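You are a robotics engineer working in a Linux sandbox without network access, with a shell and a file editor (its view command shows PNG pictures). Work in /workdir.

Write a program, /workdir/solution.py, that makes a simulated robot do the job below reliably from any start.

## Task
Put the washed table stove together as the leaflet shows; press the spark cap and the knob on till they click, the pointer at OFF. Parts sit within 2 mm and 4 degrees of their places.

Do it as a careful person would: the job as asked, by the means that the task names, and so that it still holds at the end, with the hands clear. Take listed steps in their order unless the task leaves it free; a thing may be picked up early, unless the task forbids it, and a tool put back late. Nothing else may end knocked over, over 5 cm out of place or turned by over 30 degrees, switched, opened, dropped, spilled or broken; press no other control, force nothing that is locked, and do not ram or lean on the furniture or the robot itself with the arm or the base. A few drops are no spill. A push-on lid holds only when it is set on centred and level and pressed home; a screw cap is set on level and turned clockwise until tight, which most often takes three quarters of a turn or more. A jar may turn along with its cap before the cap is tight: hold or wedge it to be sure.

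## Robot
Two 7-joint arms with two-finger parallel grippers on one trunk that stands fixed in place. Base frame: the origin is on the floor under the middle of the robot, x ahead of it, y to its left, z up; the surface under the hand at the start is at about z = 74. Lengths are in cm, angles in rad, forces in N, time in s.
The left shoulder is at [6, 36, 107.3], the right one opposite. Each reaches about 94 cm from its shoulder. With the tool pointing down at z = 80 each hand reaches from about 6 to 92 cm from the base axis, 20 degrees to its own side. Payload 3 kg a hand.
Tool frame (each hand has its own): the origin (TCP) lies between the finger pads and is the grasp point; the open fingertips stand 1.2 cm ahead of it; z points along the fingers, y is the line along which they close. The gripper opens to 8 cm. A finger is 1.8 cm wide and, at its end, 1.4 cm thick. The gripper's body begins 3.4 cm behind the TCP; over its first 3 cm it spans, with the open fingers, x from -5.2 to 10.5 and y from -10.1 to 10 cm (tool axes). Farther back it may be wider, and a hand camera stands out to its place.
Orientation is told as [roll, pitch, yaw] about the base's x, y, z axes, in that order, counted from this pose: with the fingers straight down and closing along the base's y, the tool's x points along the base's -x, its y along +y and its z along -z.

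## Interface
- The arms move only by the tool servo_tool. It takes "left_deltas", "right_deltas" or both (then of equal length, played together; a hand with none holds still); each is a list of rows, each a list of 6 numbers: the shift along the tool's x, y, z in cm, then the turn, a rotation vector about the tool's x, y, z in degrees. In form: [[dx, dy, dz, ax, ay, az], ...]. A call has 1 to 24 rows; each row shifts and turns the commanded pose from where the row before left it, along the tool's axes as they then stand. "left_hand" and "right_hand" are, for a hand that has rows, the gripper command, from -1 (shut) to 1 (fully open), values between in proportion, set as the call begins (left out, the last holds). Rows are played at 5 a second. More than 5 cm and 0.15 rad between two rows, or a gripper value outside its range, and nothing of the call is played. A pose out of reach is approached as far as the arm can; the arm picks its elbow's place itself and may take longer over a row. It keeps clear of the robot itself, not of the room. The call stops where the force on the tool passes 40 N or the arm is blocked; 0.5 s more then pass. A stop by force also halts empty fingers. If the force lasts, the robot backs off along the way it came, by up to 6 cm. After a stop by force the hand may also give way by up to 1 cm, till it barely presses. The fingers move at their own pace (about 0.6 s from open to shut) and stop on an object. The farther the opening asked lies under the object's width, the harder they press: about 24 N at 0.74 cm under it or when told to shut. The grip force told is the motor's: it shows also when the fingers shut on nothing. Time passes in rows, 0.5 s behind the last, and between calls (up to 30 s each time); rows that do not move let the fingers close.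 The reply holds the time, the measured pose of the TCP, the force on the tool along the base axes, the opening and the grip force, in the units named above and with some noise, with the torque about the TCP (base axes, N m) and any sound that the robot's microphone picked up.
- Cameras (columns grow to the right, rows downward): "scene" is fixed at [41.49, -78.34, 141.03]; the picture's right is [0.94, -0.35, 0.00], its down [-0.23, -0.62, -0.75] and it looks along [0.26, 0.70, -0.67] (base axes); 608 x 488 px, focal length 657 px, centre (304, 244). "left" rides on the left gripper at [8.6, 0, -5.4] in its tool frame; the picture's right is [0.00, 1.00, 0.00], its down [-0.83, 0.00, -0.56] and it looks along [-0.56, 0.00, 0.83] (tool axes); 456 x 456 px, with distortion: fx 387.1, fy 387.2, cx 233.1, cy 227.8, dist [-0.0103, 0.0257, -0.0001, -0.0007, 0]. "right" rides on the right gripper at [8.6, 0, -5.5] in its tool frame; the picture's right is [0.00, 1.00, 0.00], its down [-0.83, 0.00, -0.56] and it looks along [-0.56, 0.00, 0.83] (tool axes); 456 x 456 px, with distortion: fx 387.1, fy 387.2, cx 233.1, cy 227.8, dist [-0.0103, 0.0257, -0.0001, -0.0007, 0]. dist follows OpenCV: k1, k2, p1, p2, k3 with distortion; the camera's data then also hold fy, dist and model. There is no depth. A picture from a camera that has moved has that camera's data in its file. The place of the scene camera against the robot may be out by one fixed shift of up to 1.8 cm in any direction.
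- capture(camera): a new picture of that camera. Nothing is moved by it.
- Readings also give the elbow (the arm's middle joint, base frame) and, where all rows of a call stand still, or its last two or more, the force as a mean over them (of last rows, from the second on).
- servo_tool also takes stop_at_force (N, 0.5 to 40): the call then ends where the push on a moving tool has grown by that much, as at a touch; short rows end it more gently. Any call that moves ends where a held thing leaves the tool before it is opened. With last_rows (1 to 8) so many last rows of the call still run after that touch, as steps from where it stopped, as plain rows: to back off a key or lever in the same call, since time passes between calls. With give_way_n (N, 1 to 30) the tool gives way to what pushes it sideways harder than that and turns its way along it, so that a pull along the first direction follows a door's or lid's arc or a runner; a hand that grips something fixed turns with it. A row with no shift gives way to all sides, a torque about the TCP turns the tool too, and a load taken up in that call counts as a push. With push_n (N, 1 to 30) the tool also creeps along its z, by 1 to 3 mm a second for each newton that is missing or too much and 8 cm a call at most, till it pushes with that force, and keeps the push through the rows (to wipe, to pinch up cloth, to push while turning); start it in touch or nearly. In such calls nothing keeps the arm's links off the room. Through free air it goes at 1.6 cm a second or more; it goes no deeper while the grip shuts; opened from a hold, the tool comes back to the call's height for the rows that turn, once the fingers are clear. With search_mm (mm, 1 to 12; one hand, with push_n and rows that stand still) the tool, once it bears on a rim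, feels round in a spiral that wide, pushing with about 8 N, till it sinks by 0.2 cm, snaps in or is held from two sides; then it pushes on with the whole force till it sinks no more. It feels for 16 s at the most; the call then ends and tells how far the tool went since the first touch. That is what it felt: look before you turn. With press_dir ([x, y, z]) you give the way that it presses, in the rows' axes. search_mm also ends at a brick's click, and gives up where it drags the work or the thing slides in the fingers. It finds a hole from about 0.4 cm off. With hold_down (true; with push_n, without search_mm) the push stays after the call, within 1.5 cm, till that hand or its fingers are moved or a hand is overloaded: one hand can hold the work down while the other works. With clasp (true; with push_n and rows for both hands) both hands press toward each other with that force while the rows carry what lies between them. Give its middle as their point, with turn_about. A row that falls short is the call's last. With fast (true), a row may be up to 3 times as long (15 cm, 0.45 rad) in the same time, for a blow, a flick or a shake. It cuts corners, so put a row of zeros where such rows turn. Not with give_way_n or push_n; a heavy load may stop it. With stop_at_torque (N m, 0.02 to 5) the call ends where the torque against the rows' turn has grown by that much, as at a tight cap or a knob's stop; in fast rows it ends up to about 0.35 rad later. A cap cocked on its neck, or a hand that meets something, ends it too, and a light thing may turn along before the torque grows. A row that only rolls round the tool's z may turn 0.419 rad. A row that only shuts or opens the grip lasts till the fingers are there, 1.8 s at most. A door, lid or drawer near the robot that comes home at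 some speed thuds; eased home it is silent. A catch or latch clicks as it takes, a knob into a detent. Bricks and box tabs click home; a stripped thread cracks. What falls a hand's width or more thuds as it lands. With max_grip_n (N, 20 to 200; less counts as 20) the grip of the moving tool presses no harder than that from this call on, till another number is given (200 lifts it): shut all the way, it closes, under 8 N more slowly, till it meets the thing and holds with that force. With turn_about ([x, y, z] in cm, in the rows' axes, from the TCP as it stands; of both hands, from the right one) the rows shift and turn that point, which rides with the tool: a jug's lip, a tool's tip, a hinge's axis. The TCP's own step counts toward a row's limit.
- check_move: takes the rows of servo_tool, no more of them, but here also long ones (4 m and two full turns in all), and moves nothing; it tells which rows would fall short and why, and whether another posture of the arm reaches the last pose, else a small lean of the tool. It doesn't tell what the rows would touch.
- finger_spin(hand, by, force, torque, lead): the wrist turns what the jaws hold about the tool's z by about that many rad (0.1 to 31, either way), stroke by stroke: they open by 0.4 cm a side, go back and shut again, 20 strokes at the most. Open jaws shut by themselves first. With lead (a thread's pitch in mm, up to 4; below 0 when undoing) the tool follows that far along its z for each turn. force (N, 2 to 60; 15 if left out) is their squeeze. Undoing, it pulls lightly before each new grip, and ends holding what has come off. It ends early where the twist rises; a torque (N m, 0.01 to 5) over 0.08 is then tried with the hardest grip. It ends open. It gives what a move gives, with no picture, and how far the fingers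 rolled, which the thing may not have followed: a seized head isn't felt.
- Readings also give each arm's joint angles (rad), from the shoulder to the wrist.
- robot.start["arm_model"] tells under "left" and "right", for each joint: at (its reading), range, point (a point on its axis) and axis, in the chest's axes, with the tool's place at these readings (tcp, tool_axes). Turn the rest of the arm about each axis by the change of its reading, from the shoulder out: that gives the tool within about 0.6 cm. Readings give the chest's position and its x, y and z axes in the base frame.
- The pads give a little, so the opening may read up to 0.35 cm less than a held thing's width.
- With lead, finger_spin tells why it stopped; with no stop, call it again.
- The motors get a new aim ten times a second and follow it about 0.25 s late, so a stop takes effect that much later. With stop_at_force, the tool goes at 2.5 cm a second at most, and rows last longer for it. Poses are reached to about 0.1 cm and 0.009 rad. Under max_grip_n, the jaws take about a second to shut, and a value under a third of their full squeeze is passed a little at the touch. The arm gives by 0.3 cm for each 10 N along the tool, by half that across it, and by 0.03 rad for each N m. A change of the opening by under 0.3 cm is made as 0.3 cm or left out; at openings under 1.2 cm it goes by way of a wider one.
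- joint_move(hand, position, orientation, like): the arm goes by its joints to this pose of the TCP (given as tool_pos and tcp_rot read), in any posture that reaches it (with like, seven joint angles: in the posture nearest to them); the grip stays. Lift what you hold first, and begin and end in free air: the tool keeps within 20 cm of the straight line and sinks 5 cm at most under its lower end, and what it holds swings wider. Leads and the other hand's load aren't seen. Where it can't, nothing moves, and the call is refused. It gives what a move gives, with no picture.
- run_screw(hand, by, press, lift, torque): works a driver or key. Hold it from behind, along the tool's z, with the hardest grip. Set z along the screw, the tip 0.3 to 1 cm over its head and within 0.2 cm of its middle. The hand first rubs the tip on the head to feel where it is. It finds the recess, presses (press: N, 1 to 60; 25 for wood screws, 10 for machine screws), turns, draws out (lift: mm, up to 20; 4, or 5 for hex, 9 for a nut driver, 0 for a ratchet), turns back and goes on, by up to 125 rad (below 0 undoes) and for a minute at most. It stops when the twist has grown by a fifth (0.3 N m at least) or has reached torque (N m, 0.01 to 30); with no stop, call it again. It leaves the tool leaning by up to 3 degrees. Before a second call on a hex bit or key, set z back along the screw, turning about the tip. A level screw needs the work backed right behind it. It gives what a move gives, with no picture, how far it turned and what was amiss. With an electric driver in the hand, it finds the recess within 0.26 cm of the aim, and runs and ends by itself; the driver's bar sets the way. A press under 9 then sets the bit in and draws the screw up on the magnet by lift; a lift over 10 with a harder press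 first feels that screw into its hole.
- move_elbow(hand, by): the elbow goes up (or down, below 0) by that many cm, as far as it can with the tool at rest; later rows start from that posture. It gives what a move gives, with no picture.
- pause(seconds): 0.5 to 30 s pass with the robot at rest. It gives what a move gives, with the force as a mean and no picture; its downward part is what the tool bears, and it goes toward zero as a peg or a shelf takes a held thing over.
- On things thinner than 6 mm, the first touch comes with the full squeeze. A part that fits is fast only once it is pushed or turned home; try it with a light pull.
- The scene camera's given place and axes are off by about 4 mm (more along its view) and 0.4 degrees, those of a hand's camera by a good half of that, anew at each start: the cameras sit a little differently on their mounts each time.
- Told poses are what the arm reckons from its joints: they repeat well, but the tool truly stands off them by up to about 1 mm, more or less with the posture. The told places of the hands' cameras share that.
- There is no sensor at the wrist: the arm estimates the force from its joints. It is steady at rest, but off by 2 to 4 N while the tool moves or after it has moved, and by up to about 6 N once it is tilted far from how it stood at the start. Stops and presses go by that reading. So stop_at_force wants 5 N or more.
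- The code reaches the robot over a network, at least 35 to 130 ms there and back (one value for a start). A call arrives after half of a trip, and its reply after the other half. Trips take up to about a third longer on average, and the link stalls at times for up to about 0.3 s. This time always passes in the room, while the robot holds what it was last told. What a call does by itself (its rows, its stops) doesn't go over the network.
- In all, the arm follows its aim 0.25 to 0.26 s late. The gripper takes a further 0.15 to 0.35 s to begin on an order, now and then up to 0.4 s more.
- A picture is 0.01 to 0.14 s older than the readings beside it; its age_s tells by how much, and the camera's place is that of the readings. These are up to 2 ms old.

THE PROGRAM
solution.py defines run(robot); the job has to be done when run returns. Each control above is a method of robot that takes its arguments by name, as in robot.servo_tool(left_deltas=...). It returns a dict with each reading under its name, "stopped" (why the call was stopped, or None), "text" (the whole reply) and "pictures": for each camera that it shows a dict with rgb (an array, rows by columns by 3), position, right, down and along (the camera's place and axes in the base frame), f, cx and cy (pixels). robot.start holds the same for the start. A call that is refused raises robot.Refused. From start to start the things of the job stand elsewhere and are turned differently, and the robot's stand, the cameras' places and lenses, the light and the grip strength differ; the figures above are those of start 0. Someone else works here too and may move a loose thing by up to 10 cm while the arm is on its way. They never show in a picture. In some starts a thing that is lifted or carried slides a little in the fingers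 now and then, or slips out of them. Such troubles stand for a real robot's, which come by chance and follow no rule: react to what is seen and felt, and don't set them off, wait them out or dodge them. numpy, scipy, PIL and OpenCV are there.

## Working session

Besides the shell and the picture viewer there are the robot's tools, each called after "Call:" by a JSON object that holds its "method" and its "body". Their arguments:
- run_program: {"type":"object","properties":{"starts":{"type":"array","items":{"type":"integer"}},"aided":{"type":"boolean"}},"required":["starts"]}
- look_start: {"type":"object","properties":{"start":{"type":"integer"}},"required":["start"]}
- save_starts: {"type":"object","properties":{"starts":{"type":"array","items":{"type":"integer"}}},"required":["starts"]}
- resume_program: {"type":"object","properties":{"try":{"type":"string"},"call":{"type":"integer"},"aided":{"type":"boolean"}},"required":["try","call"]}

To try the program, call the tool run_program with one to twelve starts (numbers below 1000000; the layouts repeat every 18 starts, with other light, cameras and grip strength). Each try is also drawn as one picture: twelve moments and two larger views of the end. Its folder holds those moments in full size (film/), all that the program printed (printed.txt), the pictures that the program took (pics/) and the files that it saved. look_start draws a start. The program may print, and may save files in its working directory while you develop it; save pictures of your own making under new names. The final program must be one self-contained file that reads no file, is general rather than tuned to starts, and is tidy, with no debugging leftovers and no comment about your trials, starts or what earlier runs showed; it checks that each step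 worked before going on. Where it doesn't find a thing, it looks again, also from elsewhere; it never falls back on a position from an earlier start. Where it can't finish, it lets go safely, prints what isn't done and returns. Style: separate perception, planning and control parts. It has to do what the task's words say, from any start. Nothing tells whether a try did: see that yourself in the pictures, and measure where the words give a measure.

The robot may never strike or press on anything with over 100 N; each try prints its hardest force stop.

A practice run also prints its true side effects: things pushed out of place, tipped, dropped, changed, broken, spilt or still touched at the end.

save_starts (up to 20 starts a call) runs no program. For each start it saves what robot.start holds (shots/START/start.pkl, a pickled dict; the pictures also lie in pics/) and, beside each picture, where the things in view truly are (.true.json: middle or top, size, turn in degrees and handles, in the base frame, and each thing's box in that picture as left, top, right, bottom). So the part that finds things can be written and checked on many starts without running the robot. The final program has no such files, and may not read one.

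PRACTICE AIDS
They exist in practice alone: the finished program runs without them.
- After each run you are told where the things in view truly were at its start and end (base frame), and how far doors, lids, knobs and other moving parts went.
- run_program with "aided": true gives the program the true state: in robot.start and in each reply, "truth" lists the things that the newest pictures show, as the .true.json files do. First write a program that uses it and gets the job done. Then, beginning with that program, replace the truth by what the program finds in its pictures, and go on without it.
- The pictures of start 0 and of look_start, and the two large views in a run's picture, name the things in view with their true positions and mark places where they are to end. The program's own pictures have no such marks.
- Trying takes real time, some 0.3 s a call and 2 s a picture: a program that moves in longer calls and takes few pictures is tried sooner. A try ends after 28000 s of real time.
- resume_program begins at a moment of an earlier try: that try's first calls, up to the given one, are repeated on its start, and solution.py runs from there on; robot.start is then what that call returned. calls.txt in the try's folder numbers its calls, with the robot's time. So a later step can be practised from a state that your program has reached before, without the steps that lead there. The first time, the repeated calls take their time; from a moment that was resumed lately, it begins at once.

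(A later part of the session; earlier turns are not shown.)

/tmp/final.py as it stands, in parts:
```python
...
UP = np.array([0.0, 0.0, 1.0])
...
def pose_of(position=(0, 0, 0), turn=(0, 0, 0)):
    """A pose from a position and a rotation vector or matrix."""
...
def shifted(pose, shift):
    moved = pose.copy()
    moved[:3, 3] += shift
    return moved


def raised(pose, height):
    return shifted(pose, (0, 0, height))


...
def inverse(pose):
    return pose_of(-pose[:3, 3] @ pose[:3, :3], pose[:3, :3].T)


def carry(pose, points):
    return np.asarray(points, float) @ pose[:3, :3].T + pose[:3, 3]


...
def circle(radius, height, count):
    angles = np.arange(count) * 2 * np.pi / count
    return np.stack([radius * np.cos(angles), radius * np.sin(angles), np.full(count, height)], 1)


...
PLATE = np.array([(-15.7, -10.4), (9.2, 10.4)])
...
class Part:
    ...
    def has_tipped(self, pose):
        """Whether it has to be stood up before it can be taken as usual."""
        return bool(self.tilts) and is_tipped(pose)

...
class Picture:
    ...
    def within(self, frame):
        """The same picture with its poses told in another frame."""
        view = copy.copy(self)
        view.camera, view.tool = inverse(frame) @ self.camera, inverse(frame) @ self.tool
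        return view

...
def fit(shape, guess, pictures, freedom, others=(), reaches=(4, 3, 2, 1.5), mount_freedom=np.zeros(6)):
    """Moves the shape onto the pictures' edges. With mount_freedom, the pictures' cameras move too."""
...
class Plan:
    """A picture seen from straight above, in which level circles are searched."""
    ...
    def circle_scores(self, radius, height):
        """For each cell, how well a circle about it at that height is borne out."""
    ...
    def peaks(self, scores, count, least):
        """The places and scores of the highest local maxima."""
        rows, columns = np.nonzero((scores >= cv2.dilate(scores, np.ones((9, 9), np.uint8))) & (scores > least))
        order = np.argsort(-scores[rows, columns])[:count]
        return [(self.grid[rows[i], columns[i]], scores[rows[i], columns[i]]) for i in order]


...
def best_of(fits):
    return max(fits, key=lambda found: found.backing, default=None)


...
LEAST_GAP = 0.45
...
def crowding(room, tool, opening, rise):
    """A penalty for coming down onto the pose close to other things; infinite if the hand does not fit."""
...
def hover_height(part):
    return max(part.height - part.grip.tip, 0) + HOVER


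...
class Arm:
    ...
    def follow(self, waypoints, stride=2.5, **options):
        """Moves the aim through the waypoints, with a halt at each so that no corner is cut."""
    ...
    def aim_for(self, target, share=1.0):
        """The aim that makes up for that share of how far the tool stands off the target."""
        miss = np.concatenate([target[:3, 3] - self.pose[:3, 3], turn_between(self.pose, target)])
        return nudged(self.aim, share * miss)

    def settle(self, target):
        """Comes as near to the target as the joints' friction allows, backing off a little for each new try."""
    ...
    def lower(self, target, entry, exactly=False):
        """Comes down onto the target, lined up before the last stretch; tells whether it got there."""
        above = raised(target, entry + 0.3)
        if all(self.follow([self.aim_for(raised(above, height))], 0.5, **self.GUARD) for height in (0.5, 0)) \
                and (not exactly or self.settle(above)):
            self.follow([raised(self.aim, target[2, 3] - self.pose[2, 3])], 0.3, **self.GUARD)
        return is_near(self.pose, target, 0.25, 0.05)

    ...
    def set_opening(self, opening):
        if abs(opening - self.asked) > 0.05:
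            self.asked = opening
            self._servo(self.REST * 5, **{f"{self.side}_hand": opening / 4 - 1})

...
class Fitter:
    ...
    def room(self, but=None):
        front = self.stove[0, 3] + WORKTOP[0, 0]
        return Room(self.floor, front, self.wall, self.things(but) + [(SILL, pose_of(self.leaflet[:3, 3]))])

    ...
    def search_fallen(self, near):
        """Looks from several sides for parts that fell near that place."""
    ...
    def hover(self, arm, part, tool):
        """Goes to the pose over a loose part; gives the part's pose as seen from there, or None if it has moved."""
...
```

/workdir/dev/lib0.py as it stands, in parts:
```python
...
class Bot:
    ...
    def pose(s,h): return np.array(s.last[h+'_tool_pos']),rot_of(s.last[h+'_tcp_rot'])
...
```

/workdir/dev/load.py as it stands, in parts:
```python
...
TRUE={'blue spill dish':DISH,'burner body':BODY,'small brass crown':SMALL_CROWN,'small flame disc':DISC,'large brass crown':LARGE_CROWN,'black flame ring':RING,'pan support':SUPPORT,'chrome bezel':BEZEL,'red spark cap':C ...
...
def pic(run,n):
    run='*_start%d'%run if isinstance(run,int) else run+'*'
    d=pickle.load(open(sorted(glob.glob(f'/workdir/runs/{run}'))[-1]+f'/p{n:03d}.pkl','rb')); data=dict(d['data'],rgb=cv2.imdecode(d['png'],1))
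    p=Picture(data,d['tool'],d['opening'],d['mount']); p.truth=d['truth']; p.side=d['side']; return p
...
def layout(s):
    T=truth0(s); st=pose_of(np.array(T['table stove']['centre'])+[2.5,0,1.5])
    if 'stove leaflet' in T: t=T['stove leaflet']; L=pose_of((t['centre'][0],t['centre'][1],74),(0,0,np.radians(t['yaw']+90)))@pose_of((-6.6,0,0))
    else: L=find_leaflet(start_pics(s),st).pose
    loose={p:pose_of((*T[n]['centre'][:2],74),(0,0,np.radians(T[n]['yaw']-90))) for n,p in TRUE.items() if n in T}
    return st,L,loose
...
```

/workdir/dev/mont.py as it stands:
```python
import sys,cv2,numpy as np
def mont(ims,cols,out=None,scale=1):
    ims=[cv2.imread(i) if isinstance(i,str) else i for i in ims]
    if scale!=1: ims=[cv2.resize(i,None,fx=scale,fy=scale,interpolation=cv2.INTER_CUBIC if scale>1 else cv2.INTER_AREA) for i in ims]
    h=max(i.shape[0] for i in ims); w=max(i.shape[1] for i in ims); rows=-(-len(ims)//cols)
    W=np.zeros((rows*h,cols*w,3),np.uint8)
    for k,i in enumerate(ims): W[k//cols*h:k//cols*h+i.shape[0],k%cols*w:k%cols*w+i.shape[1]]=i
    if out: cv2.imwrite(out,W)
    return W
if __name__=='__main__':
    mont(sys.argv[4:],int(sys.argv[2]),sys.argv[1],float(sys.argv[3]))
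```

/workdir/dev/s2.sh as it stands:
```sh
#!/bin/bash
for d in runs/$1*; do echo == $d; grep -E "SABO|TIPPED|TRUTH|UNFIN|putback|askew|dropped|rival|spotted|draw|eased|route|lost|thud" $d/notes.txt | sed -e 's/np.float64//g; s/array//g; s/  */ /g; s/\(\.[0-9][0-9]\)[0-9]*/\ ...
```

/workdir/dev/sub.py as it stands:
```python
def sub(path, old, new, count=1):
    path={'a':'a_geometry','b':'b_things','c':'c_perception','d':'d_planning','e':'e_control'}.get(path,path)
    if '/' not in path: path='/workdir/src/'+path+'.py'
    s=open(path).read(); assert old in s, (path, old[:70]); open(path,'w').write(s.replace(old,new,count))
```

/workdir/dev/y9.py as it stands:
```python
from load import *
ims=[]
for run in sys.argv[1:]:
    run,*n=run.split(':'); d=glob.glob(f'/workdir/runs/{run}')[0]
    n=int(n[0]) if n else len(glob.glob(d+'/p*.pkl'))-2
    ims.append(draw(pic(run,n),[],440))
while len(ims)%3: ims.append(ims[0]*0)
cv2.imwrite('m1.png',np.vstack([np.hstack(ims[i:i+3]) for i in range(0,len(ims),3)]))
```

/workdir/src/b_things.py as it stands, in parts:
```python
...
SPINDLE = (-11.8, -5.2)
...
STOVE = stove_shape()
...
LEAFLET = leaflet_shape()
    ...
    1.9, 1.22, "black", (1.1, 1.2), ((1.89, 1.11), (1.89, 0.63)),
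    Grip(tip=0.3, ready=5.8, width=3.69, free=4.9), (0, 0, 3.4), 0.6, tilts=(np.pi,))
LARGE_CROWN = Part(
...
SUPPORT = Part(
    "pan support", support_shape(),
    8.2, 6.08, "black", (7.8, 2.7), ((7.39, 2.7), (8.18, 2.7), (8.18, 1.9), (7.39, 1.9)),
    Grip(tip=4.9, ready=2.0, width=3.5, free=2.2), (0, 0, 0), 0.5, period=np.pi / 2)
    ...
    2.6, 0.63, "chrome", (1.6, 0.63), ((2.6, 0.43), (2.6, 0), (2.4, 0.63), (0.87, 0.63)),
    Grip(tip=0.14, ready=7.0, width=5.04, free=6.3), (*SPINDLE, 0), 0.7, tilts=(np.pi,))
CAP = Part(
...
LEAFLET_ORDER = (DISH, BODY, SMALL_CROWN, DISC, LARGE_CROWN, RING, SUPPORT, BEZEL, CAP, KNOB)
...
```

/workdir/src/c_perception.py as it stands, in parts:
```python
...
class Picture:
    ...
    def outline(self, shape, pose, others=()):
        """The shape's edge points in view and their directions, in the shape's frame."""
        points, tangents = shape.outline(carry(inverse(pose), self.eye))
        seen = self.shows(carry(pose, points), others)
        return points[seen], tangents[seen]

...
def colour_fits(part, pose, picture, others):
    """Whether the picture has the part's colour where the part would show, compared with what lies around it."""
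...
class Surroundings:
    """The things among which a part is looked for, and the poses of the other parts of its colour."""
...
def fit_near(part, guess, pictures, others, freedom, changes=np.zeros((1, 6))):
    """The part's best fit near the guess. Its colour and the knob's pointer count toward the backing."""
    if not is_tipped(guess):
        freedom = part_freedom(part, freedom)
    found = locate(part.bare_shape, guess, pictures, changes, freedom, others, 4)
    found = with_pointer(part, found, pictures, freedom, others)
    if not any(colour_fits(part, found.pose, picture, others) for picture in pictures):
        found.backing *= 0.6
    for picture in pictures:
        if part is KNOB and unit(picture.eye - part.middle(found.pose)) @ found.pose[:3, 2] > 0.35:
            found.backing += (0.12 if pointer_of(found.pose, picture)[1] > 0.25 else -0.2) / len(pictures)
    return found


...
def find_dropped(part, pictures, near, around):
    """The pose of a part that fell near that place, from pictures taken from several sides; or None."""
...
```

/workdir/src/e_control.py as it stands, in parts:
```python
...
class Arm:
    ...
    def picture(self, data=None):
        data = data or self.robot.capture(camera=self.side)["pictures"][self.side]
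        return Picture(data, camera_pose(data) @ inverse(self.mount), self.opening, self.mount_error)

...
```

Call:
{"method": "run_program", "body": {"starts": [230,231,232,233,234,235], "aided": true}}

```text
start 230: the program ran to its end; ended at 551 s after 267 calls; force stops 0; side effects: none; picture: runs/035_start230/film.png
truly, at the start (base frame, cm): blue spill dish middle [71.1, -16.5, 74.7], turned -91.0 degrees; burner body middle [51.4, -10.6, 75.4], turned -87.0 degrees; small brass crown middle [54.7, 27.4, 75.0], turned -88.0 degrees; small flame disc middle [66.3, 23.5, 74.6], turned -101.0 degrees; large brass crown middle [51.1, -23.7, 74.7], turned 110.0 degrees; black flame ring middle [58.7, 36.7, 74.5], turned -155.0 degrees; pan support middle [81.0, 31.8, 77.0], turned 80.0 degrees; chrome bezel middle [56.5, -34.9, 74.3], turned -118.0 degrees; stove knob middle [60.4, -25.4, 75.1], turned 178.0 degrees; red spark cap middle [57.9, 22.3, 74.8], turned -26.0 degrees; press handle middle [54.8, 54.3, 74.8], turned -180.0 degrees; table stove middle [63.5, 6.0, 77.5], turned -90.0 degrees
truly, at the end (base frame, cm): blue spill dish middle [66.0, 6.1, 79.7], turned -97.0 degrees; burner body middle [66.0, 6.1, 80.5], turned -96.0 degrees; small brass crown middle [66.0, 6.1, 82.0], turned 1.0 degrees; small flame disc middle [65.9, 6.0, 83.0], turned -23.0 degrees; large brass crown middle [66.1, 6.1, 81.4], turned 139.0 degrees; black flame ring middle [64.4, 22.7, 74.5], turned 151.0 degrees; pan support middle [81.0, 31.8, 77.0], turned 80.0 degrees; chrome bezel middle [56.5, -34.9, 74.3], turned -118.0 degrees; stove knob middle [60.4, -25.4, 75.1], turned 178.0 degrees; red spark cap middle [57.9, 22.3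, 74.8], turned -26.0 degrees; steel katori bowl middle [42.8, -48.5, 75.4], turned 90.0 degrees; table stove middle [63.5, 6.0, 77.5], turned -90.0 degrees; steel katori bowl middle [42.8, -59.5, 75.4], turned 90.0 degrees; coconut cham-cham middle [56.8, -52.2, 75.5], turned -180.0 degrees; sweets plate middle [56.8, -55.0, 74.8], turned 90.0 degrees; coconut cham-cham middle [56.8, -57.7, 75.5], turned -180.0 degrees
Stopped: no hand can get at the flame ring
Not done: flame ring (not fitted); pan support (not fitted); bezel (not fitted); spark cap (not fitted); knob (not fitted)

start 231: the program ran to its end; ended at 916 s after 350 calls; force stops 0; side effects: none; picture: runs/035_start231/film.png
truly, at the start (base frame, cm): blue spill dish middle [69.1, -23.5, 74.7], turned -87.0 degrees; burner body middle [51.7, -21.4, 75.4], turned -94.0 degrees; small brass crown middle [62.1, 17.9, 75.0], turned -87.0 degrees; small flame disc middle [52.9, 12.9, 74.6], turned -135.0 degrees; large brass crown middle [54.4, -39.2, 74.7], turned -141.0 degrees; black flame ring middle [58.1, 30.3, 74.5], turned 76.0 degrees; pan support middle [77.6, 22.6, 77.0], turned -146.0 degrees; chrome bezel middle [67.2, -36.2, 74.3], turned 168.0 degrees; stove knob middle [75.2, -39.7, 75.1], turned 25.0 degrees; red spark cap middle [55.9, 21.7, 74.8], turned -90.0 degrees; table stove middle [63.5, -4.0, 77.5], turned -90.0 degrees; press handle middle [54.8, 44.3, 74.8], turned -180.0 degrees; steel noodle bowl middle [41.8, 45.3, 75.4], turned -90.0 degrees; dough roll middle [31.3, 45.3, 76.4], turned -90.0 degrees; steel katori bowl middle [42.8, -58.5, 75.4], turned 90.0 degrees; coconut cham-cham middle [56.8, -62.2, 75.5], turned -180.0 degrees
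truly, at the end (base frame, cm): blue spill dish middle [66.0, -4.0, 79.7], turned -86.0 degrees; burner body middle [66.0, -4.0, 80.5], turned -109.0 degrees; small brass crown middle [66.0, -4.0, 82.0], turned -117.0 degrees; small flame disc middle [66.1, -4.0, 83.0], turned -90.0 degrees; large brass crown middle [66.0, -4.0, 81.4], turned -125.0 degrees; black flame ring middle [63.7, 7.9, 77.8], turned 64.0 degrees; pan support middle [77.6, 22.6, 77.0], turned -146.0 degrees; chrome bezel middle [67.2, -36.2, 74.3], turned 168.0 degrees; stove knob middle [75.2, -39.7, 75.1], turned 25.0 degrees; red spark cap middle [55.9, 21.7, 74.8], turned -90.0 degrees; steel barrel middle [39.8, 54.8, 76.6], turned -90.0 degrees; steel noodle bowl middle [41.8, 45.3, 75.4], turned -90.0 degrees; table stove middle [63.5, -4.0, 77.5], turned -90.0 degrees; press handle middle [54.8, 44.3, 74.8], turned -180.0 degrees; red yoke middle [55.9, 56.8, 74.9], turned -90.0 degrees; stove leaflet middle [86.4, -12.0, 88.7], turned -90.0 degrees
Stopped: the flame ring is not to be found
Not done: flame ring (not fitted); pan support (not fitted); bezel (not fitted); spark cap (not fitted); knob (not fitted)

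start 232: the program ran to its end; ended at 1065 s after 476 calls; force stops 0; side effects: ts button on the floor; picture: runs/035_start232/film.png
truly, at the start (base frame, cm): blue spill dish middle [67.3, -16.9, 74.7], turned -92.0 degrees; burner body middle [52.0, -12.2, 75.4], turned -166.0 degrees; small brass crown middle [71.1, 21.0, 75.0], turned -60.0 degrees; small flame disc middle [52.9, 24.4, 74.6], turned 25.0 degrees; large brass crown middle [52.5, -26.7, 74.7], turned 78.0 degrees; black flame ring middle [48.1, 37.8, 74.5], turned -13.0 degrees; pan support middle [76.8, 36.5, 77.0], turned -140.0 degrees; chrome bezel middle [70.0, -33.0, 74.3], turned -28.0 degrees; stove knob middle [86.1, -29.0, 75.1], turned -95.0 degrees; red spark cap middle [46.7, 10.8, 74.8], turned -50.0 degrees; table stove middle [63.5, 6.0, 77.5], turned -90.0 degrees; steel katori bowl middle [42.8, -48.5, 75.4], turned 90.0 degrees; coconut cham-cham middle [56.8, -52.2, 75.5], turned -180.0 degrees; sweets plate middle [56.8, -55.0, 74.8], turned 90.0 degrees; stove leaflet middle [86.4, 1.0, 88.7], turned -90.0 degrees; press handle middle [54.8, 54.3, 74.8], turned -180.0 degrees
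truly, at the end (base frame, cm): blue spill dish middle [65.9, 6.0, 79.7], turned -91.0 degrees; burner body middle [66.0, 5.9, 80.5], turned 164.0 degrees; small brass crown middle [66.0, 6.0, 82.0], turned -105.0 degrees; small flame disc middle [66.1, 6.0, 83.0], turned 70.0 degrees; large brass crown middle [66.0, 6.0, 81.4], turned 110.0 degrees; black flame ring middle [66.1, 6.0, 82.1], turned -36.0 degrees; pan support middle [66.0, 6.0, 82.0], turned 180.0 degrees; chrome bezel middle [54.1, 0.8, 79.3], turned 2.0 degrees; stove knob middle [86.1, -29.0, 75.1], turned -95.0 degrees; red spark cap middle [41.5, 21.5, 1.1], turned 96.0 degrees; steel katori bowl middle [42.8, -48.5, 75.4], turned 90.0 degrees; table stove middle [63.5, 6.0, 77.5], turned -90.0 degrees; steel katori bowl middle [42.8, -59.5, 75.4], turned 90.0 degrees; coconut cham-cham middle [56.8, -52.2, 75.5], turned -180.0 degrees; sweets plate middle [56.8, -55.0, 74.8], turned 90.0 degrees; coconut cham-cham middle [56.8, -57.7, 75.5], turned -180.0 degrees
Stopped: the spark cap is not to be found
Not done: spark cap (not fitted); knob (not fitted)

start 233: the program ran to its end; ended at 1325 s after 657 calls; force stops 0; side effects: none; picture: runs/035_start233/film.png
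truly, at the start (base frame, cm): blue spill dish middle [73.5, -10.7, 74.7], turned -89.0 degrees; burner body middle [57.5, -6.4, 75.4], turned -82.0 degrees; small brass crown middle [70.0, 26.3, 75.0], turned 116.0 degrees; small flame disc middle [54.1, 33.1, 74.6], turned -142.0 degrees; large brass crown middle [54.8, -20.0, 74.7], turned 145.0 degrees; black flame ring middle [67.9, 42.7, 74.5], turned -25.0 degrees; pan support middle [85.9, 35.6, 77.0], turned 3.0 degrees; chrome bezel middle [67.4, -22.9, 74.3], turned 102.0 degrees; stove knob middle [83.6, -25.1, 75.1], turned 176.0 degrees; red spark cap middle [64.0, 28.0, 74.8], turned -146.0 degrees; coconut cham-cham middle [61.8, -47.3, 75.5], turned -180.0 degrees; steel katori bowl middle [47.8, -43.5, 75.4], turned 90.0 degrees; table stove middle [68.5, 11.0, 77.5], turned -90.0 degrees; sweets plate middle [61.8, -50.0, 74.8], turned 90.0 degrees; stove leaflet middle [90.9, 2.4, 88.7], turned -91.0 degrees; coconut cham-cham middle [61.8, -52.8, 75.5], turned -180.0 degrees
truly, at the end (base frame, cm): blue spill dish middle [71.0, 10.9, 79.7], turned -88.0 degrees; burner body middle [71.0, 10.9, 80.5], turned -56.0 degrees; small brass crown middle [71.0, 11.0, 82.0], turned -99.0 degrees; small flame disc middle [71.0, 11.1, 83.0], turned 22.0 degrees; large brass crown middle [71.0, 11.0, 81.4], turned 167.0 degrees; black flame ring middle [71.0, 10.9, 82.1], turned 99.0 degrees; pan support middle [71.0, 11.1, 82.0], turned 0.0 degrees; chrome bezel middle [59.2, 5.7, 79.3], turned 89.0 degrees; stove knob middle [59.2, 5.8, 80.9], turned -89.0 degrees; red spark cap middle [59.0, 16.8, 80.1], turned -157.0 degrees; steel katori bowl middle [47.8, -43.5, 75.4], turned 90.0 degrees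; table stove middle [68.5, 11.0, 77.5], turned -90.0 degrees; steel katori bowl middle [47.8, -54.5, 75.4], turned 90.0 degrees; coconut cham-cham middle [61.8, -47.3, 75.5], turned -180.0 degrees; coconut cham-cham middle [61.8, -52.8, 75.5], turned -180.0 degrees; sweets plate middle [61.8, -50.0, 74.8], turned 90.0 degrees
The stove is put together.

start 234: the program ran to its end; ended at 1269 s after 561 calls; force stops 0; side effects: none; picture: runs/035_start234/film.png
truly, at the start (base frame, cm): blue spill dish middle [73.1, -25.1, 74.7], turned -96.0 degrees; burner body middle [57.6, -26.2, 75.4], turned -134.0 degrees; small brass crown middle [66.2, 13.8, 75.0], turned -85.0 degrees; small flame disc middle [60.0, 11.3, 74.6], turned 5.0 degrees; large brass crown middle [60.5, -39.5, 74.7], turned 108.0 degrees; black flame ring middle [58.9, 28.3, 74.5], turned -32.0 degrees; pan support middle [80.3, 24.2, 77.0], turned 87.0 degrees; chrome bezel middle [77.0, -38.7, 74.3], turned -82.0 degrees; stove knob middle [83.7, -39.4, 75.1], turned 99.0 degrees; red spark cap middle [52.5, 1.2, 74.8], turned 92.0 degrees; table stove middle [68.5, -4.0, 77.5], turned -90.0 degrees; press handle middle [59.8, 44.3, 74.8], turned -180.0 degrees; sweets plate middle [61.8, -65.0, 74.8], turned 90.0 degrees; steel noodle bowl middle [46.8, 45.3, 75.4], turned -90.0 degrees; stove leaflet middle [91.4, -12.0, 88.7], turned -90.0 degrees
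truly, at the end (base frame, cm): blue spill dish middle [71.1, -4.0, 79.7], turned -94.0 degrees; burner body middle [70.9, -4.0, 80.5], turned -133.0 degrees; small brass crown middle [70.9, -4.0, 82.0], turned -133.0 degrees; small flame disc middle [71.0, -4.0, 83.0], turned 48.0 degrees; large brass crown middle [71.0, -4.0, 81.4], turned 112.0 degrees; black flame ring middle [71.0, -3.9, 82.1], turned -67.0 degrees; pan support middle [71.0, -4.0, 82.0], turned 90.0 degrees; chrome bezel middle [59.2, -9.1, 79.3], turned -123.0 degrees; stove knob middle [59.2, -9.2, 80.9], turned -89.0 degrees; red spark cap middle [59.0, 1.8, 80.1], turned 126.0 degrees; dough roll middle [36.3, 45.3, 76.4], turned -90.0 degrees; dough saucer middle [36.3, 45.3, 74.6], turned 90.0 degrees; steel barrel middle [44.8, 54.8, 76.6], turned -90.0 degrees; steel noodle bowl middle [46.8, 45.3, 75.4], turned -90.0 degrees; wooden piston middle [35.8, 54.8, 75.6], turned -90.0 degrees; table stove middle [68.5, -4.0, 77.5], turned -90.0 degrees
The stove is put together.

start 235: the program ran to its end; ended at 507 s after 213 calls; force stops 0; side effects: none; picture: runs/035_start235/film.png
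truly, at the start (base frame, cm): blue spill dish middle [65.4, -9.4, 74.7], turned -96.0 degrees; burner body middle [46.2, -7.7, 75.4], turned -87.0 degrees; small brass crown middle [45.2, 25.3, 75.0], turned -92.0 degrees; small flame disc middle [59.5, 47.0, 74.6], turned 96.0 degrees; large brass crown middle [47.5, -27.9, 74.7], turned -67.0 degrees; black flame ring middle [50.6, 36.5, 74.5], turned -34.0 degrees; pan support middle [73.9, 36.3, 77.0], turned 9.0 degrees; chrome bezel middle [48.2, -18.1, 74.3], turned 88.0 degrees; stove knob middle [67.9, -22.8, 75.1], turned 119.0 degrees; red spark cap middle [51.4, 25.4, 74.8], turned -157.0 degrees; table stove middle [58.5, 11.0, 77.5], turned -90.0 degrees; steel katori bowl middle [37.8, -43.5, 75.4], turned 90.0 degrees; coconut cham-cham middle [51.8, -47.3, 75.5], turned -180.0 degrees; sweets plate middle [51.8, -50.0, 74.8], turned 90.0 degrees; coconut cham-cham middle [51.8, -52.8, 75.5], turned -180.0 degrees; press handle middle [49.8, 59.3, 74.8], turned -180.0 degrees
truly, at the end (base frame, cm): blue spill dish middle [61.0, 11.1, 79.7], turned -99.0 degrees; burner body middle [61.0, 10.9, 80.5], turned -30.0 degrees; small brass crown middle [61.0, 11.0, 82.0], turned -95.0 degrees; small flame disc middle [65.4, -9.4, 75.9], turned 105.0 degrees; large brass crown middle [47.5, -27.9, 74.7], turned -67.0 degrees; black flame ring middle [50.6, 36.5, 74.5], turned -34.0 degrees; pan support middle [73.9, 36.3, 77.0], turned 9.0 degrees; chrome bezel middle [48.2, -18.1, 74.3], turned 88.0 degrees; stove knob middle [67.9, -22.8, 75.1], turned 119.0 degrees; red spark cap middle [51.4, 25.4, 74.8], turned -157.0 degrees; steel katori bowl middle [37.8, -43.5, 75.4], turned 90.0 degrees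; steel katori bowl middle [37.8, -54.5, 75.4], turned 90.0 degrees; table stove middle [58.5, 11.0, 77.5], turned -90.0 degrees; coconut cham-cham middle [51.8, -47.3, 75.5], turned -180.0 degrees; coconut cham-cham middle [51.8, -52.8, 75.5], turned -180.0 degrees; sweets plate middle [51.8, -50.0, 74.8], turned 90.0 degrees
Stopped: no hand can get at the flame disc
Not done: flame disc (not fitted); large crown (not fitted); flame ring (not fitted); pan support (not fitted); bezel (not fitted); spark cap (not fitted); knob (not fitted)
```

```bash
cd /workdir && for s in 230 231 232 235; do bash dev/s2.sh 035_start$s 150 14; done; for s in 233 234; do echo == $s; grep -E "SABO|TRUTH|putback|draw" runs/035_start$s/notes.txt | sed -e 's/np.float64//g; s/array//g; s/  */ /g; s/\(\.[0-9]\)[0-9]*/\1/g; s/^\[[0-9]*s c[0-9]* /[/' | cut -c1-110; done; cd dev; python3 y9.py 035_start230 035_start231:41 035_start235
```

```text
== runs/035_start230
[240s c109 p29] TRUTH burner body ([63.3, 2.8, 80.7], 0) got (([63.36, 2.75, 80.78]), 1) 2.8
[290s c138 p34] SABOTAGE release small crown 0.63 [-4.08 7.83 8.59]
[297s c142 p34] lost small crown [61.87 13.88 88.59] 0.0
[304s c147 p36] dropped small crown [61.84 13.83 79.97] 0.00:0.70 [61.84 13.83 79.97] 0.00:0.70 [61.84 13.82 79.97] 0.00:0.70 8
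[304s c147 p36] TRUTH small crown ([61.8, 13.9, 80.0], 0) got (([61.84, 13.83 , 79.97]), 0) 4.6
[361s c178 p41] SABOTAGE release flame disc 0.41 [0.24 9.88 9.46]
[367s c182 p41] lost flame disc [66.16 15.95 89.45] 0.0
[375s c187 p43] dropped flame disc [66.31 15.89 79.58] 0.00:0.76 [66.31 15.89 79.58] 0.00:0.76 [66.31 15.89 79.58] 0.00:0.76 11
[375s c187 p43] TRUTH flame disc ([66.2, 16.0, 79.6], 0) got (([66.31, 15.89, 79.58]), 0) 2.8
[496s c242 p52] SABOTAGE release flame ring 0.89 [-0.56 2.91 8.99]
[504s c248 p52] lost flame ring [66.04 6.04 87.95] 3.5
[531s c265 p60] dropped flame ring [67.78 6.97 79.92] 0.28:0.47 [67.74 5.27 80.07] 0.16:0.35 2
[531s c265 p60] TRUTH flame ring ([64.4, 22.7, 74.5], 0) got (([67.78, 6.97, 79.92]), 16) 16.7
[531s c265 p60] UNFINISHED no hand can get at the flame ring
== runs/035_start231
[700s c316 p84] dropped flame ring [68.09 -4.31 80.09] 0.26:0.38 1
[719s c318 p85] dropped flame ring [64.72 -5.64 81.11] 0.05:0.31 1
[737s c320 p86] dropped flame ring 0
[767s c327 p88] dropped flame ring [66.96 -2.26 80.52] 0.19:0.42 1
[782s c329 p89] dropped flame ring [64.24 -2.32 79.71] 0.18:0.40 [64.71 -2.39 83.22] 0.22:0.27 2
[797s c331 p90] dropped flame ring [64.06 -2.62 80.05] 0.31:0.38 1
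[815s c335 p92] dropped flame ring [61.75 9.13 79.82] 0.47:0.21 [71.03 21.79 79.58] 0.26:0.15 2
[831s c337 p93] dropped flame ring [72.29 21.40 79.46] 0.37:0.25 [72.79 21.39 78.77] 0.52:0.18 [71.93 21.76 79.16] 0.22:0.18 4
[848s c339 p94] dropped flame ring [63.73 8.45 78.12] 0.56:0.27 1
[865s c343 p96] dropped flame ring [71.04 22.95 76.20] 0.56:0.19 [70.06 23.80 77.53] 0.49:0.16 [71.89 28.27 77.80] 0.56:0.12 4
[880s c345 p97] dropped flame ring [52.98 39.31 75.66] 0.19:0.01 [55.86 38.80 76.19 ] 0.47:0.00 2
[896s c347 p98] dropped flame ring [72.07 24.20 79.39] 0.34:0.41 [72.18 23.27 75.99 ] 0.48:0.37 [71.68 23.60 77.41] 0.48:0.35 4
[896s c347 p98] TRUTH flame ring ([63.7, 7.9, 77.8], 62) got False 199.7
[896s c347 p98] UNFINISHED the flame ring is not to be found
== runs/035_start232
[974s c445 p115] dropped spark cap 0
[980s c447 p116] dropped spark cap 0
[988s c449 p117] dropped spark cap 0
[1000s c454 p119] dropped spark cap 0
[1005s c456 p120] dropped spark cap 0
[1012s c458 p121] dropped spark cap 0
[1021s c462 p123] dropped spark cap 0
[1027s c464 p124] dropped spark cap 0
[1035s c466 p125] dropped spark cap 0
[1044s c470 p127] dropped spark cap [49.19 14.26 78.18] 0.17:0.20 1
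[1050s c472 p128] dropped spark cap 0
[1058s c474 p129] dropped spark cap [44.38 -9.29 75.75] 1.50:0.37 [44.34 -9.84 75.29] 1.57:0.37 2
[1058s c474 p129] TRUTH spark cap ([41.5, 21.5, 1.1], 90) got False 51.4
[1058s c474 p129] UNFINISHED the spark cap is not to be found
== runs/035_start235
[237s c104 p25] TRUTH burner body ([51.5, -3.1, 76.8], 37) got (([51.48, -3.09, 76.82]), 37) 22.8
[339s c140 p31] SABOTAGE release small crown 0.29 [-11.03 9.96 8.53]
[346s c144 p31] lost small crown [49.94 21.02 88.61] 0.0
[354s c149 p33] dropped small crown [49.87 20.93 80.04] 0.00:0.73 [49.87 20.93 80.04] 0.00:0.73 [49.87 20.93 80.04] 0.00:0.73 9
[354s c149 p33] TRUTH small crown ([49.9, 21.0, 80.0], 0) got (([49.87, 20.93, 80.04]), 0) 8.3
[413s c177 p38] SABOTAGE release flame disc 0.32 [-0.94 23.87 9.27]
[415s c178 p38] reply left [60.01 34.93 88.32] [0.7, -1.1, -0.2] 4.86 ['heard: thud']
[420s c181 p38] lost flame disc [59.98 34.92 89.31] 0.0
[426s c186 p40] dropped flame disc [61.96 30.05 74.65] 3.14:0.69 [62.01 30.04 74.55] 3.13:0.66 [61.70 30.26 74.65] 0.00:0.58 5
[426s c186 p40] TRUTH flame disc ([62.0, 30.1, 74.6], 180) got (([61.96, 30.05, 74.65]), 180) 2.4
[464s c200 p41] putback flame disc [64.48 -9.59 78.67] (([ 0.34, -1.30, 0. ]), (-2.87)) [ 0.06 -0.04 -0.00]
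[490s c209 p43] dropped flame disc [65.18 5.36 79.65] 0.30:0.79 [64.96 4.86 79.65] 0.00:0.47 [67.43 1.71 74.65] 3.14:0.31 3
[490s c209 p43] TRUTH flame disc ([65.4, -9.4, 75.9], 90) got (([65.18 , 5.36 , 79.65]), 17) 1.7
[490s c209 p43] UNFINISHED no hand can get at the flame disc
== 233
[p20] SABOTAGE release burner body 0.6 [-4.6 -5.7 8.0]
[p22] TRUTH burner body ([65.4, 3.2, 80.7], 11) got (([65.4, 3.3, 80.6]), 12) 2.5
[p27] SABOTAGE release small crown 0.4 [-0.5 7.7 8.4]
[p30] TRUTH small crown ([76.3, 43.0, 75.0], 180) got (([76.5, 43.1, 75.1]), 180) 8.3
[p31] putback small crown [ 72.7 -10.9 76.0] (([ 0.2 , -0.8, 0. ]), (-2.8)) [-0.0 -0.0 -0.0]
[p33] TRUTH small crown ([71.3, -12.0, 75.0], 0) got (([ 71.3, -12.1, 75.1]), 0) 6.2
[p38] SABOTAGE release flame disc 0.3 [-11.6 15.2 9.4]
[p40] TRUTH flame disc ([55.6, 28.1, 74.6], 180) got (([55.6, 28.3, 74.7]), 180) 2.7
[p41] putback flame disc [ 70.3 -12.3 78.7] (([ 0.3, -1.3, 0. ]), (-2.8)) [ 0.0 -0.0 0.0]
[p43] TRUTH flame disc ([67.5, -13.3, 74.6], 0) got (([ 67.6, -13.3, 74.5]), 12) 2.8
[p49] SABOTAGE release large crown 0.8 [-1.9 -3.9 8.4]
[p59] TRUTH large crown ([68.9, -4.8, 74.7], 0) got (([68.9 , -4.6, 74.7]), 1) 23.9
[p64] SABOTAGE release flame ring 0.6 [-1.2 11.8 8.9]
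[p73] TRUTH flame ring ([70.7, 26.7, 74.5], 0) got (([70.8, 26.7 , 74.9]), 3) 30.5
[p85] SABOTAGE release pan support 0.2 [ 6.1 19.3 12.2]
[p94] TRUTH pan support ([77.8, 29.8, 77.0], 0) got (([77.9 , 29.8 , 77.2]), 0) 21.9
[p100] TRUTH bezel ([58.9, -21.2, 74.3], 0) got (([ 58.9, -21.2, 74.5]), 0) 0.2
[p101] SABOTAGE release bezel 0.5 [-11.9 -17.4 5.8]
[p103] TRUTH bezel ([58.9, -6.4, 74.3], 0) got (([59.0, -6.4, 74.3 ]), 0) 2.8
[p109] SABOTAGE release spark cap 0.6 [-9.9 9.8 6.7]
[p111] TRUTH spark cap ([60.9, 20.8, 79.8], 0) got (([61.0, 20.9, 79.8]), 1) 4.1
== 234
[p16] TRUTH spark cap ([52.5, 1.2, 74.8], 0) got (([52.4, 1.2 , 74.8]), 0) 0.3
[p27] TRUTH spill dish ([71.5, -10.1, 80.3], 8) got (([ 71.5, -10.0 , 80.4]), 8) 2.2
[p36] SABOTAGE release small crown 0.5 [-1.9 7.8 8.5]
[p38] TRUTH small crown ([68.5, 4.6, 80.2], 45) got (([68.4, 4.5 , 80.2]), 45) 8.1
[p39] putback small crown [66.1 13.9 75.6] (([-0.2, 0.0, 0. ]), (1.3)) [-0.0 0.0 -0.0]
[p41] TRUTH small crown ([66.1, 13.7, 75.0], 0) got (([66.0, 13.6, 75.0]), 0) 6.9
[p47] SABOTAGE release flame disc 0.5 [-5.0 9.1 9.4]
[p49] TRUTH flame disc ([65.5, 5.8, 79.6], 0) got (([65.4, 5.7, 79.5]), 6) 2.8
[p58] SABOTAGE release flame ring 0.9 [-0.3 0.4 9.0]
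[p61] SABOTAGE release pan support 0.6 [ 2.9 8.4 11.9]
[p93] TRUTH pan support ([72.1, 8.8, 79.4], 27) got (([72.0, 8.7, 79.4]), 27) 169.6
[p98] SABOTAGE release bezel 0.6 [ -4.9 -16.3 5.8]
[p100] TRUTH bezel ([66.0, -20.3, 74.3], 0) got (([ 65.9, -20.3, 74.4]), 0) 2.9
[p105] SABOTAGE release spark cap 0.9 [-11.9 5.5 6.7]
[p108] SABOTAGE release knob 0.7 [ -5.6 -13.1 10.1]
[p110] TRUTH knob ([65.3, -17.0, 75.1], 0) got (([ 65.3, -16.9, 75.1]), 0) 7.5
```

View /workdir/dev/m1.png

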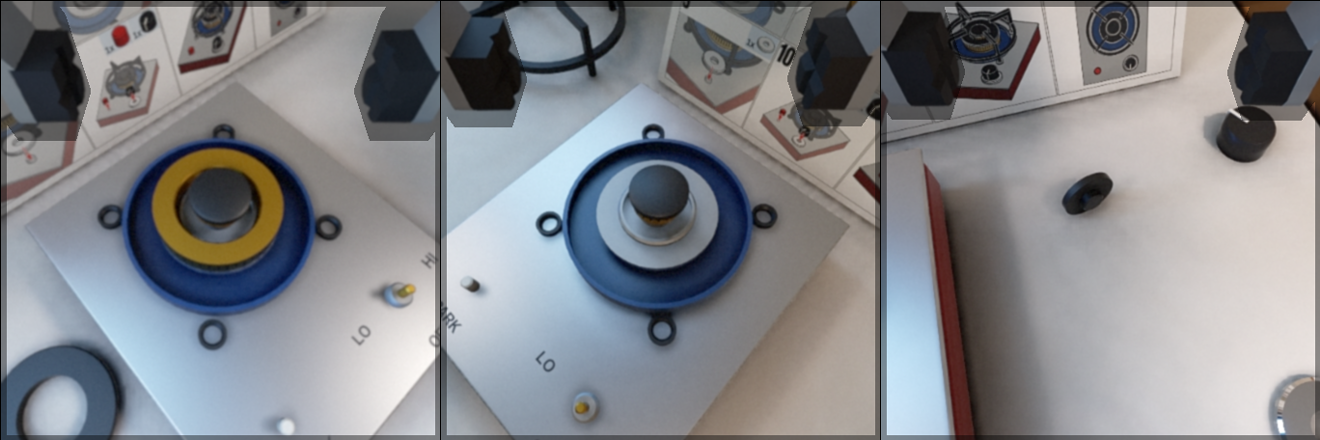

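```bash
cd /workdir && cat > dev/p19.py <<'E'
import sys; sys.path.insert(0,'/workdir/dev')
from sub import sub
sub('c','''    """The part's best fit near the guess. Its colour and the knob's pointer count toward the backing."""
''','''    """The part's best fit near the guess. Its colour, its pointer and how much of it shows count for the backing."""
''')
sub('c','''    if not any(colour_fits(part, found.pose, picture, others) for picture in pictures):
        found.backing *= 0.6
''','''    unhidden = sum(len(picture.outline(part.shape, found.pose)[0]) for picture in pictures)
    found.backing *= min(found.count / (0.7 * unhidden + 1), 1)
    if not any(colour_fits(part, found.pose, picture, others) for picture in pictures):
        found.backing *= 0.6
''')
sub('b','''(0, 0, 3.4), 0.6, tilts=(np.pi,))''','''(0, 0, 3.4), 0.6, tilts=(np.pi / 2, np.pi))''')
sub('b','''(*SPINDLE, 0), 0.7, tilts=(np.pi,))''','''(*SPINDLE, 0), 0.7, tilts=(np.pi / 2, np.pi))''')
E
python3 dev/p19.py && cd dev && cat > q3.py <<'E'
"""find_dropped again on the logged searches"""
from load import *
import load
from multiprocessing import Pool
log=[]; load.note=lambda *w: log.append(w)
def one(job):
    name,n,pname,old=job
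    part=[p for p in LEAFLET_ORDER if p.name==pname][0]; pics=[pic(name,n),pic(name,n-1)]; T=pics[0].truth
    st,L,_=layout(int(name.split('start')[1])); poses={}
    for k,q in TRUE.items():
        if k in T and q is not part: poses[q]=pose_of(np.array(T[k]['centre'])-q.height/2*UP,(0,0,np.radians(T[k]['yaw']-90)))
    around=Surroundings(st,[(STOVE,st),(LEAFLET,L)]+[(q.shape,x) for q,x in poses.items()],{q:x for q,x in poses.items() if q.colour==part.colour and q is not SUPPORT})
    near=pics[0].eye+27*pics[0].camera[:3,2]; near[2]=74 if near[2]<76.5 else 79
    t=time.time(); find_dropped(part,pics,near,around); w=log[-1][2]
    v=[float(x) for x in re.findall(r'-?\d+\.\d*',w)[:5]] or [0]*5
    tr=T[[k for k in TRUE if TRUE[k] is part][0]]
    ok=lambda u:'ok ' if np.linalg.norm(np.array(u[:3])-tr['centre'])<0.9 and abs(np.degrees(u[3])-tr.get('tilt',0))<25 else 'BAD'
    return f"{name[:3]}/{name[9:]}:{n} {pname:11} tilt {tr.get('tilt',0):3} old {ok(old)} {old[4]:.2f} new {ok(v)} {v[4]:.2f} {time.time()-t:.0f}s"
if __name__=='__main__':
    jobs=[]
    for d in sorted(sum((glob.glob(f'/workdir/runs/{r}*') for r in sys.argv[1:]),[])):
        for l in open(d+'/notes.txt'):
            m=re.match(r'\[.* p(\d+)\] dropped (.*?) \[(.*)',l)
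            if m:
                v=[float(x) for x in re.findall(r'-?\d+\.\d*(?:e-?\d+)?',m.group(3))[:5]]
                if v[4]>0.41: jobs.append((os.path.basename(d),int(m.group(1)),m.group(2),v))
    with Pool(2) as P: R=P.map(one,jobs,1)
    good=[r for r in R if r.count('ok ')==2 and float(r.split()[-2])>0.66]
    print(len(R),'cases;',len(good),'right before and after with backing over 0.66'); print('\n'.join(r for r in R if r not in good))
E
time OMP_NUM_THREADS=1 python3 q3.py 032 033 034 035 2>&1 | grep -v Warn | tail -50
```

```text
multiprocessing.pool.RemoteTraceback: 
"""
Traceback (most recent call last):
  File "/workdir/dev/q3.py", line 9, in one
    st,L,_=layout(int(name.split('start')[1])); poses={}
           ~~~~~~^^^^^^^^^^^^^^^^^^^^^^^^^^^^^
  File "/workdir/dev/load.py", line 38, in layout
    else: L=find_leaflet(start_pics(s),st).pose
                         ~~~~~~~~~~^^^
  File "/workdir/dev/load.py", line 14, in start_pics
    st=pickle.load(open(f'/workdir/shots/{s}/start.pkl','rb'))
                   ~~~~^^^^^^^^^^^^^^^^^^^^^^^^^^^^^^^^^^^^^^
FileNotFoundError: [Errno 2] No such file or directory: '/workdir/shots/230/start.pkl'
"""

The above exception was the direct cause of the following exception:

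Traceback (most recent call last):
  File "/workdir/dev/q3.py", line 27, in <module>
    with Pool(2) as P: R=P.map(one,jobs,1)
                         ~~~~~^^^^^^^^^^^^
FileNotFoundError: [Errno 2] No such file or directory: '/workdir/shots/230/start.pkl'
real	2m45.013s
user	5m25.165s
sys	0m1.523s
```

```bash
cd /workdir/dev && sed -i "s/layout(int(name.split('start')\[1\]))/layout(int(name.split('start')[1])%18)/" q3.py && time OMP_NUM_THREADS=1 python3 q3.py 032 033 034 035 2>&1 | grep -v Warn | tail -50
```

```text
59 cases; 43 right before and after with backing over 0.66
032/82:66 bezel       tilt 180 old ok  0.51 new ok  0.50 16s
032/82:69 bezel       tilt   0 old ok  0.57 new ok  0.55 17s
032/82:87 knob        tilt  90 old ok  0.62 new ok  0.62 3s
032/85:37 flame disc  tilt   0 old BAD 0.44 new BAD 0.00 5s
032/85:45 flame disc  tilt   0 old BAD 0.55 new BAD 0.50 7s
032/85:48 flame disc  tilt   0 old BAD 0.49 new BAD 0.43 8s
033/205:54 bezel       tilt   0 old ok  0.61 new ok  0.59 16s
033/211:49 bezel       tilt   0 old ok  0.61 new ok  0.60 20s
034/222:52 bezel       tilt   0 old ok  0.64 new ok  0.62 9s
035/230:29 burner body tilt   0 old ok  0.64 new ok  0.65 2s
035/230:60 flame ring  tilt   0 old BAD 0.47 new BAD 0.07 11s
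035/231:88 flame ring  tilt  62 old BAD 0.42 new BAD 0.17 11s
035/233:73 flame ring  tilt   0 old ok  0.59 new ok  0.58 12s
035/233:103 bezel       tilt   0 old ok  0.60 new ok  0.65 8s
035/234:100 bezel       tilt   0 old ok  0.63 new ok  0.62 8s
035/235:43 flame disc  tilt  90 old BAD 0.79 new ok  0.86 5s
real	3m26.265s
user	6m24.563s
sys	0m1.658s
```

```bash
cd /workdir && cat > dev/p20.py <<'E'
import sys; sys.path.insert(0,'/workdir/dev')
from sub import sub
sub('b','''    def middle(self, pose):
''','''    def way_in(self, pose):
        """The direction from which the hand comes to take it."""
        return UP if self.has_tipped(pose) else pose[:3, 2]

    def middle(self, pose):
''')
sub('c','''def leaning_guesses(part, pictures, near, around):
    """The likeliest poses of a part that leans on other things, within a hand's width of that place."""
    step, size, starts = 0.14 if part.radius > 2.5 else 0.21, part.radius + 8, []
    tilts = np.vstack([circle(ring * step, 0, max(6 * ring, 1)) for ring in range(round(0.42 / step) + 1)])
    for tilt in tilts:
        plan = Plan(pictures[0].within(pose_of(near, tilt)), (-size, -size), (size, size))
        for level in np.arange(-1.5, 5.6, 0.5):
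            scores = np.mean([plan.circle_scores(radius, level + height) for radius, height in part.rims], axis=0)
            starts += [(score, pose_of(near, tilt) @ pose_of((*place, level)))
                       for place, score in plan.peaks(scores, 3, 0.12)]
''','''def leaning_planes(part, near, stove):
    """Yields tilted frames near the place, each with the levels in it at which a leaning part's foot may lie."""
    step = 0.14 if part.radius > 2.5 else 0.21
    for ring in range(round(0.42 / step) + 1):
        for tilt in circle(ring * step, 0, max(6 * ring, 1)):
            yield pose_of(near, tilt), np.arange(-1.5, 5.6, 0.5)
    # A wide part can also stand steeply against the plate's edge.
    for outward in circle(1, 0, 4) if part.radius > 3 else ():
        edge = np.clip(carry(inverse(stove), near)[:2] + 100 * outward[:2], *PLATE)
        for tilt in np.arange(0.5, 1.3, 0.11):
            yield stove @ pose_of((*edge, 0), tilt * np.cross(UP, outward)), (-1, -0.5, 0)


def leaning_guesses(part, pictures, near, around):
    """The likeliest poses of a part that leans on other things, within a hand's width of that place."""
    size, starts = part.radius + 8, []
    for frame, levels in leaning_planes(part, near, around.stove):
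        plan = Plan(pictures[0].within(frame), (-size, -size), (size, size))
        for level in levels:
            scores = np.mean([plan.circle_scores(radius, level + height) for radius, height in part.rims], axis=0)
            starts += [(score, frame @ pose_of((*place, level))) for place, score in plan.peaks(scores, 3, 0.12)]
''')
sub('c','''    """The pose of a part that fell near that place, from pictures taken from several sides; or None."""
''','''    """The best fit, if any, of a part that fell near that place, from pictures taken from several sides."""
''')
sub('c','''    found = best_of(fits)
    return found.pose if found and found.backing > 0.45 else None
''','''    return best_of(fits)
''')
sub('d','''def crowding(room, tool, opening, rise):
    """A penalty for coming down onto the pose close to other things; infinite if the hand does not fit."""
    gap = room.gap(tool, opening, landing=True)
    for height in (rise / 2, rise):
        if gap > LEAST_GAP:
            gap = min(gap, room.gap(raised(tool, height), opening, landing=True))
''','''def crowding(room, tool, opening, rise, way=UP):
    """A penalty for coming down onto the pose close to other things; infinite if the hand does not fit."""
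    gap = room.gap(tool, opening, landing=True)
    for height in (rise / 2, rise):
        if gap > LEAST_GAP:
            gap = min(gap, room.gap(shifted(tool, height * way), opening, landing=True))
''')
sub('d','''        taking = crowding(around, pose @ grasp, max(part.grip.ready, part.grip.width), hover_height(part))
''','''        opening = max(part.grip.ready, part.grip.width)
        taking = crowding(around, pose @ grasp, opening, hover_height(part), part.way_in(pose))
''')
sub('e','''    def lower(self, target, entry, exactly=False):
        """Comes down onto the target, lined up before the last stretch; tells whether it got there."""
        above = raised(target, entry + 0.3)
        if all(self.follow([self.aim_for(raised(above, height))], 0.5, **self.GUARD) for height in (0.5, 0)) \\
                and (not exactly or self.settle(above)):
            self.follow([raised(self.aim, target[2, 3] - self.pose[2, 3])], 0.3, **self.GUARD)
''','''    def lower(self, target, entry, way=UP, exactly=False):
        """Comes down onto the target, lined up before the last stretch; tells whether it got there."""
        above = shifted(target, (entry + 0.3) * way)
        if all(self.follow([self.aim_for(shifted(above, height * way))], 0.5, **self.GUARD) for height in (0.5, 0)) \\
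                and (not exactly or self.settle(above)):
            depth = (self.pose - target)[:3, 3] @ way
            self.follow([shifted(self.aim, -depth * way)], 0.3, **self.GUARD)
''')
sub('e','''        arm.set_opening(grip.ready)
        seen = self.hover(arm, part, raised(pose @ grasp, hover_height(part)))
''','''        way = part.way_in(pose)
        arm.set_opening(grip.ready)
        seen = self.hover(arm, part, shifted(pose @ grasp, hover_height(part) * way))
''')
sub('e',"        if arm.lower(tool, part.height - grip.tip):","        if arm.lower(tool, part.height - grip.tip, way):")
sub('e',"        arm.follow([raised(tool, hover_height(part))], 1.2)","        arm.follow([shifted(tool, hover_height(part) * way)], 1.2)")
sub('e',"        self.search_fallen(near)\n","        self.search_fallen(near, 0.55)\n")
sub('e','''        self.search_fallen(self.stove[:3, 3])
        for taken_from in self.cleared[-1:]:
            for place in np.linspace(self.stove[:3, 3], taken_from[:3, 3], 4)[1:]:
                self.search_fallen(np.array([*place[:2], self.floor]))
''','''        trail = [np.array([*place[:2], self.floor]) for taken_from in self.cleared[-1:]
                 for place in np.linspace(self.stove[:3, 3], taken_from[:3, 3], 4)[1:]]
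        for place in (near, *trail, self.stove[:3, 3]):
            self.search_fallen(place, 0.45)
''')
sub('e','''    def search_fallen(self, near):
        """Looks from several sides for parts that fell near that place."""
''','''    def search_fallen(self, near, backing):
        """Looks from several sides for parts that fell near that place; believes fits with that much backing."""
''')
sub('e','''                pose = find_dropped(part, pictures, near, self.around(part))
                if pose is not None:
                    self.loose[part] = pose
''','''                found = find_dropped(part, pictures, near, self.around(part))
                if found and found.backing > backing:
                    self.loose[part] = found.pose
''')
E
python3 dev/p20.py && python3 dev/final.py /tmp/final.py && cd dev && cat > q4.py <<'E'
from q3 import *
with Pool(2) as P: print('\n'.join(P.map(one,[('035_start231',n,'flame ring',[0]*5) for n in (88,89,90,92,93,94)]+[('035_start235',25,'burner body',[0]*5)],1)))
E
OMP_NUM_THREADS=1 python3 q4.py 2>&1 | tail; grep "dropped\|TRUTH" ../runs/035_start234/notes.txt | grep support | sed -e 's/  */ /g; s/\(\.[0-9][0-9]\)[0-9]*/\1/g' | cut -c1-110
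```

```text
unused []
1983 lines
035/231:88 flame ring  tilt  62 old BAD 0.00 new ok  0.75 19s
035/231:89 flame ring  tilt  62 old BAD 0.00 new BAD 0.27 18s
035/231:90 flame ring  tilt  62 old BAD 0.00 new ok  0.55 18s
035/231:92 flame ring  tilt  62 old BAD 0.00 new ok  0.76 17s
035/231:93 flame ring  tilt  62 old BAD 0.00 new ok  0.73 18s
035/231:94 flame ring  tilt  62 old BAD 0.00 new ok  0.72 17s
035/235:25 burner body tilt  37 old BAD 0.00 new ok  0.77 25s
[639s c315 p69] dropped pan support [71.71 -1.69 85.79] 0.55:0.10 1
[672s c317 p70] dropped pan support 0
[704s c319 p71] dropped pan support [72.86 -1.39 83.29] 0.08:0.07 [72.64 -1.46 85.12] 0.48:0.06 [72.76 -0.56 8
[859s c379 p89] dropped pan support [70.81 -1.11 87.19] 0.50:0.11 1
[884s c381 p90] dropped pan support 0
[911s c383 p91] dropped pan support [72.15 -0.45 83.82 ] 0.01:0.07 [72.77 -0.78 84.16] 0.14:0.07 2
[950s c390 p93] dropped pan support [72.02 8.76 79.41] 0.47:0.70 [72.02 8.76 79.41] 0.47:0.70 [72.00 8.77 79.4
[950s c390 p93] TRUTH pan support ([72.1, 8.8, 79.4], 27) got (array([72.02, 8.76, 79.41]), 27) 169.6
```

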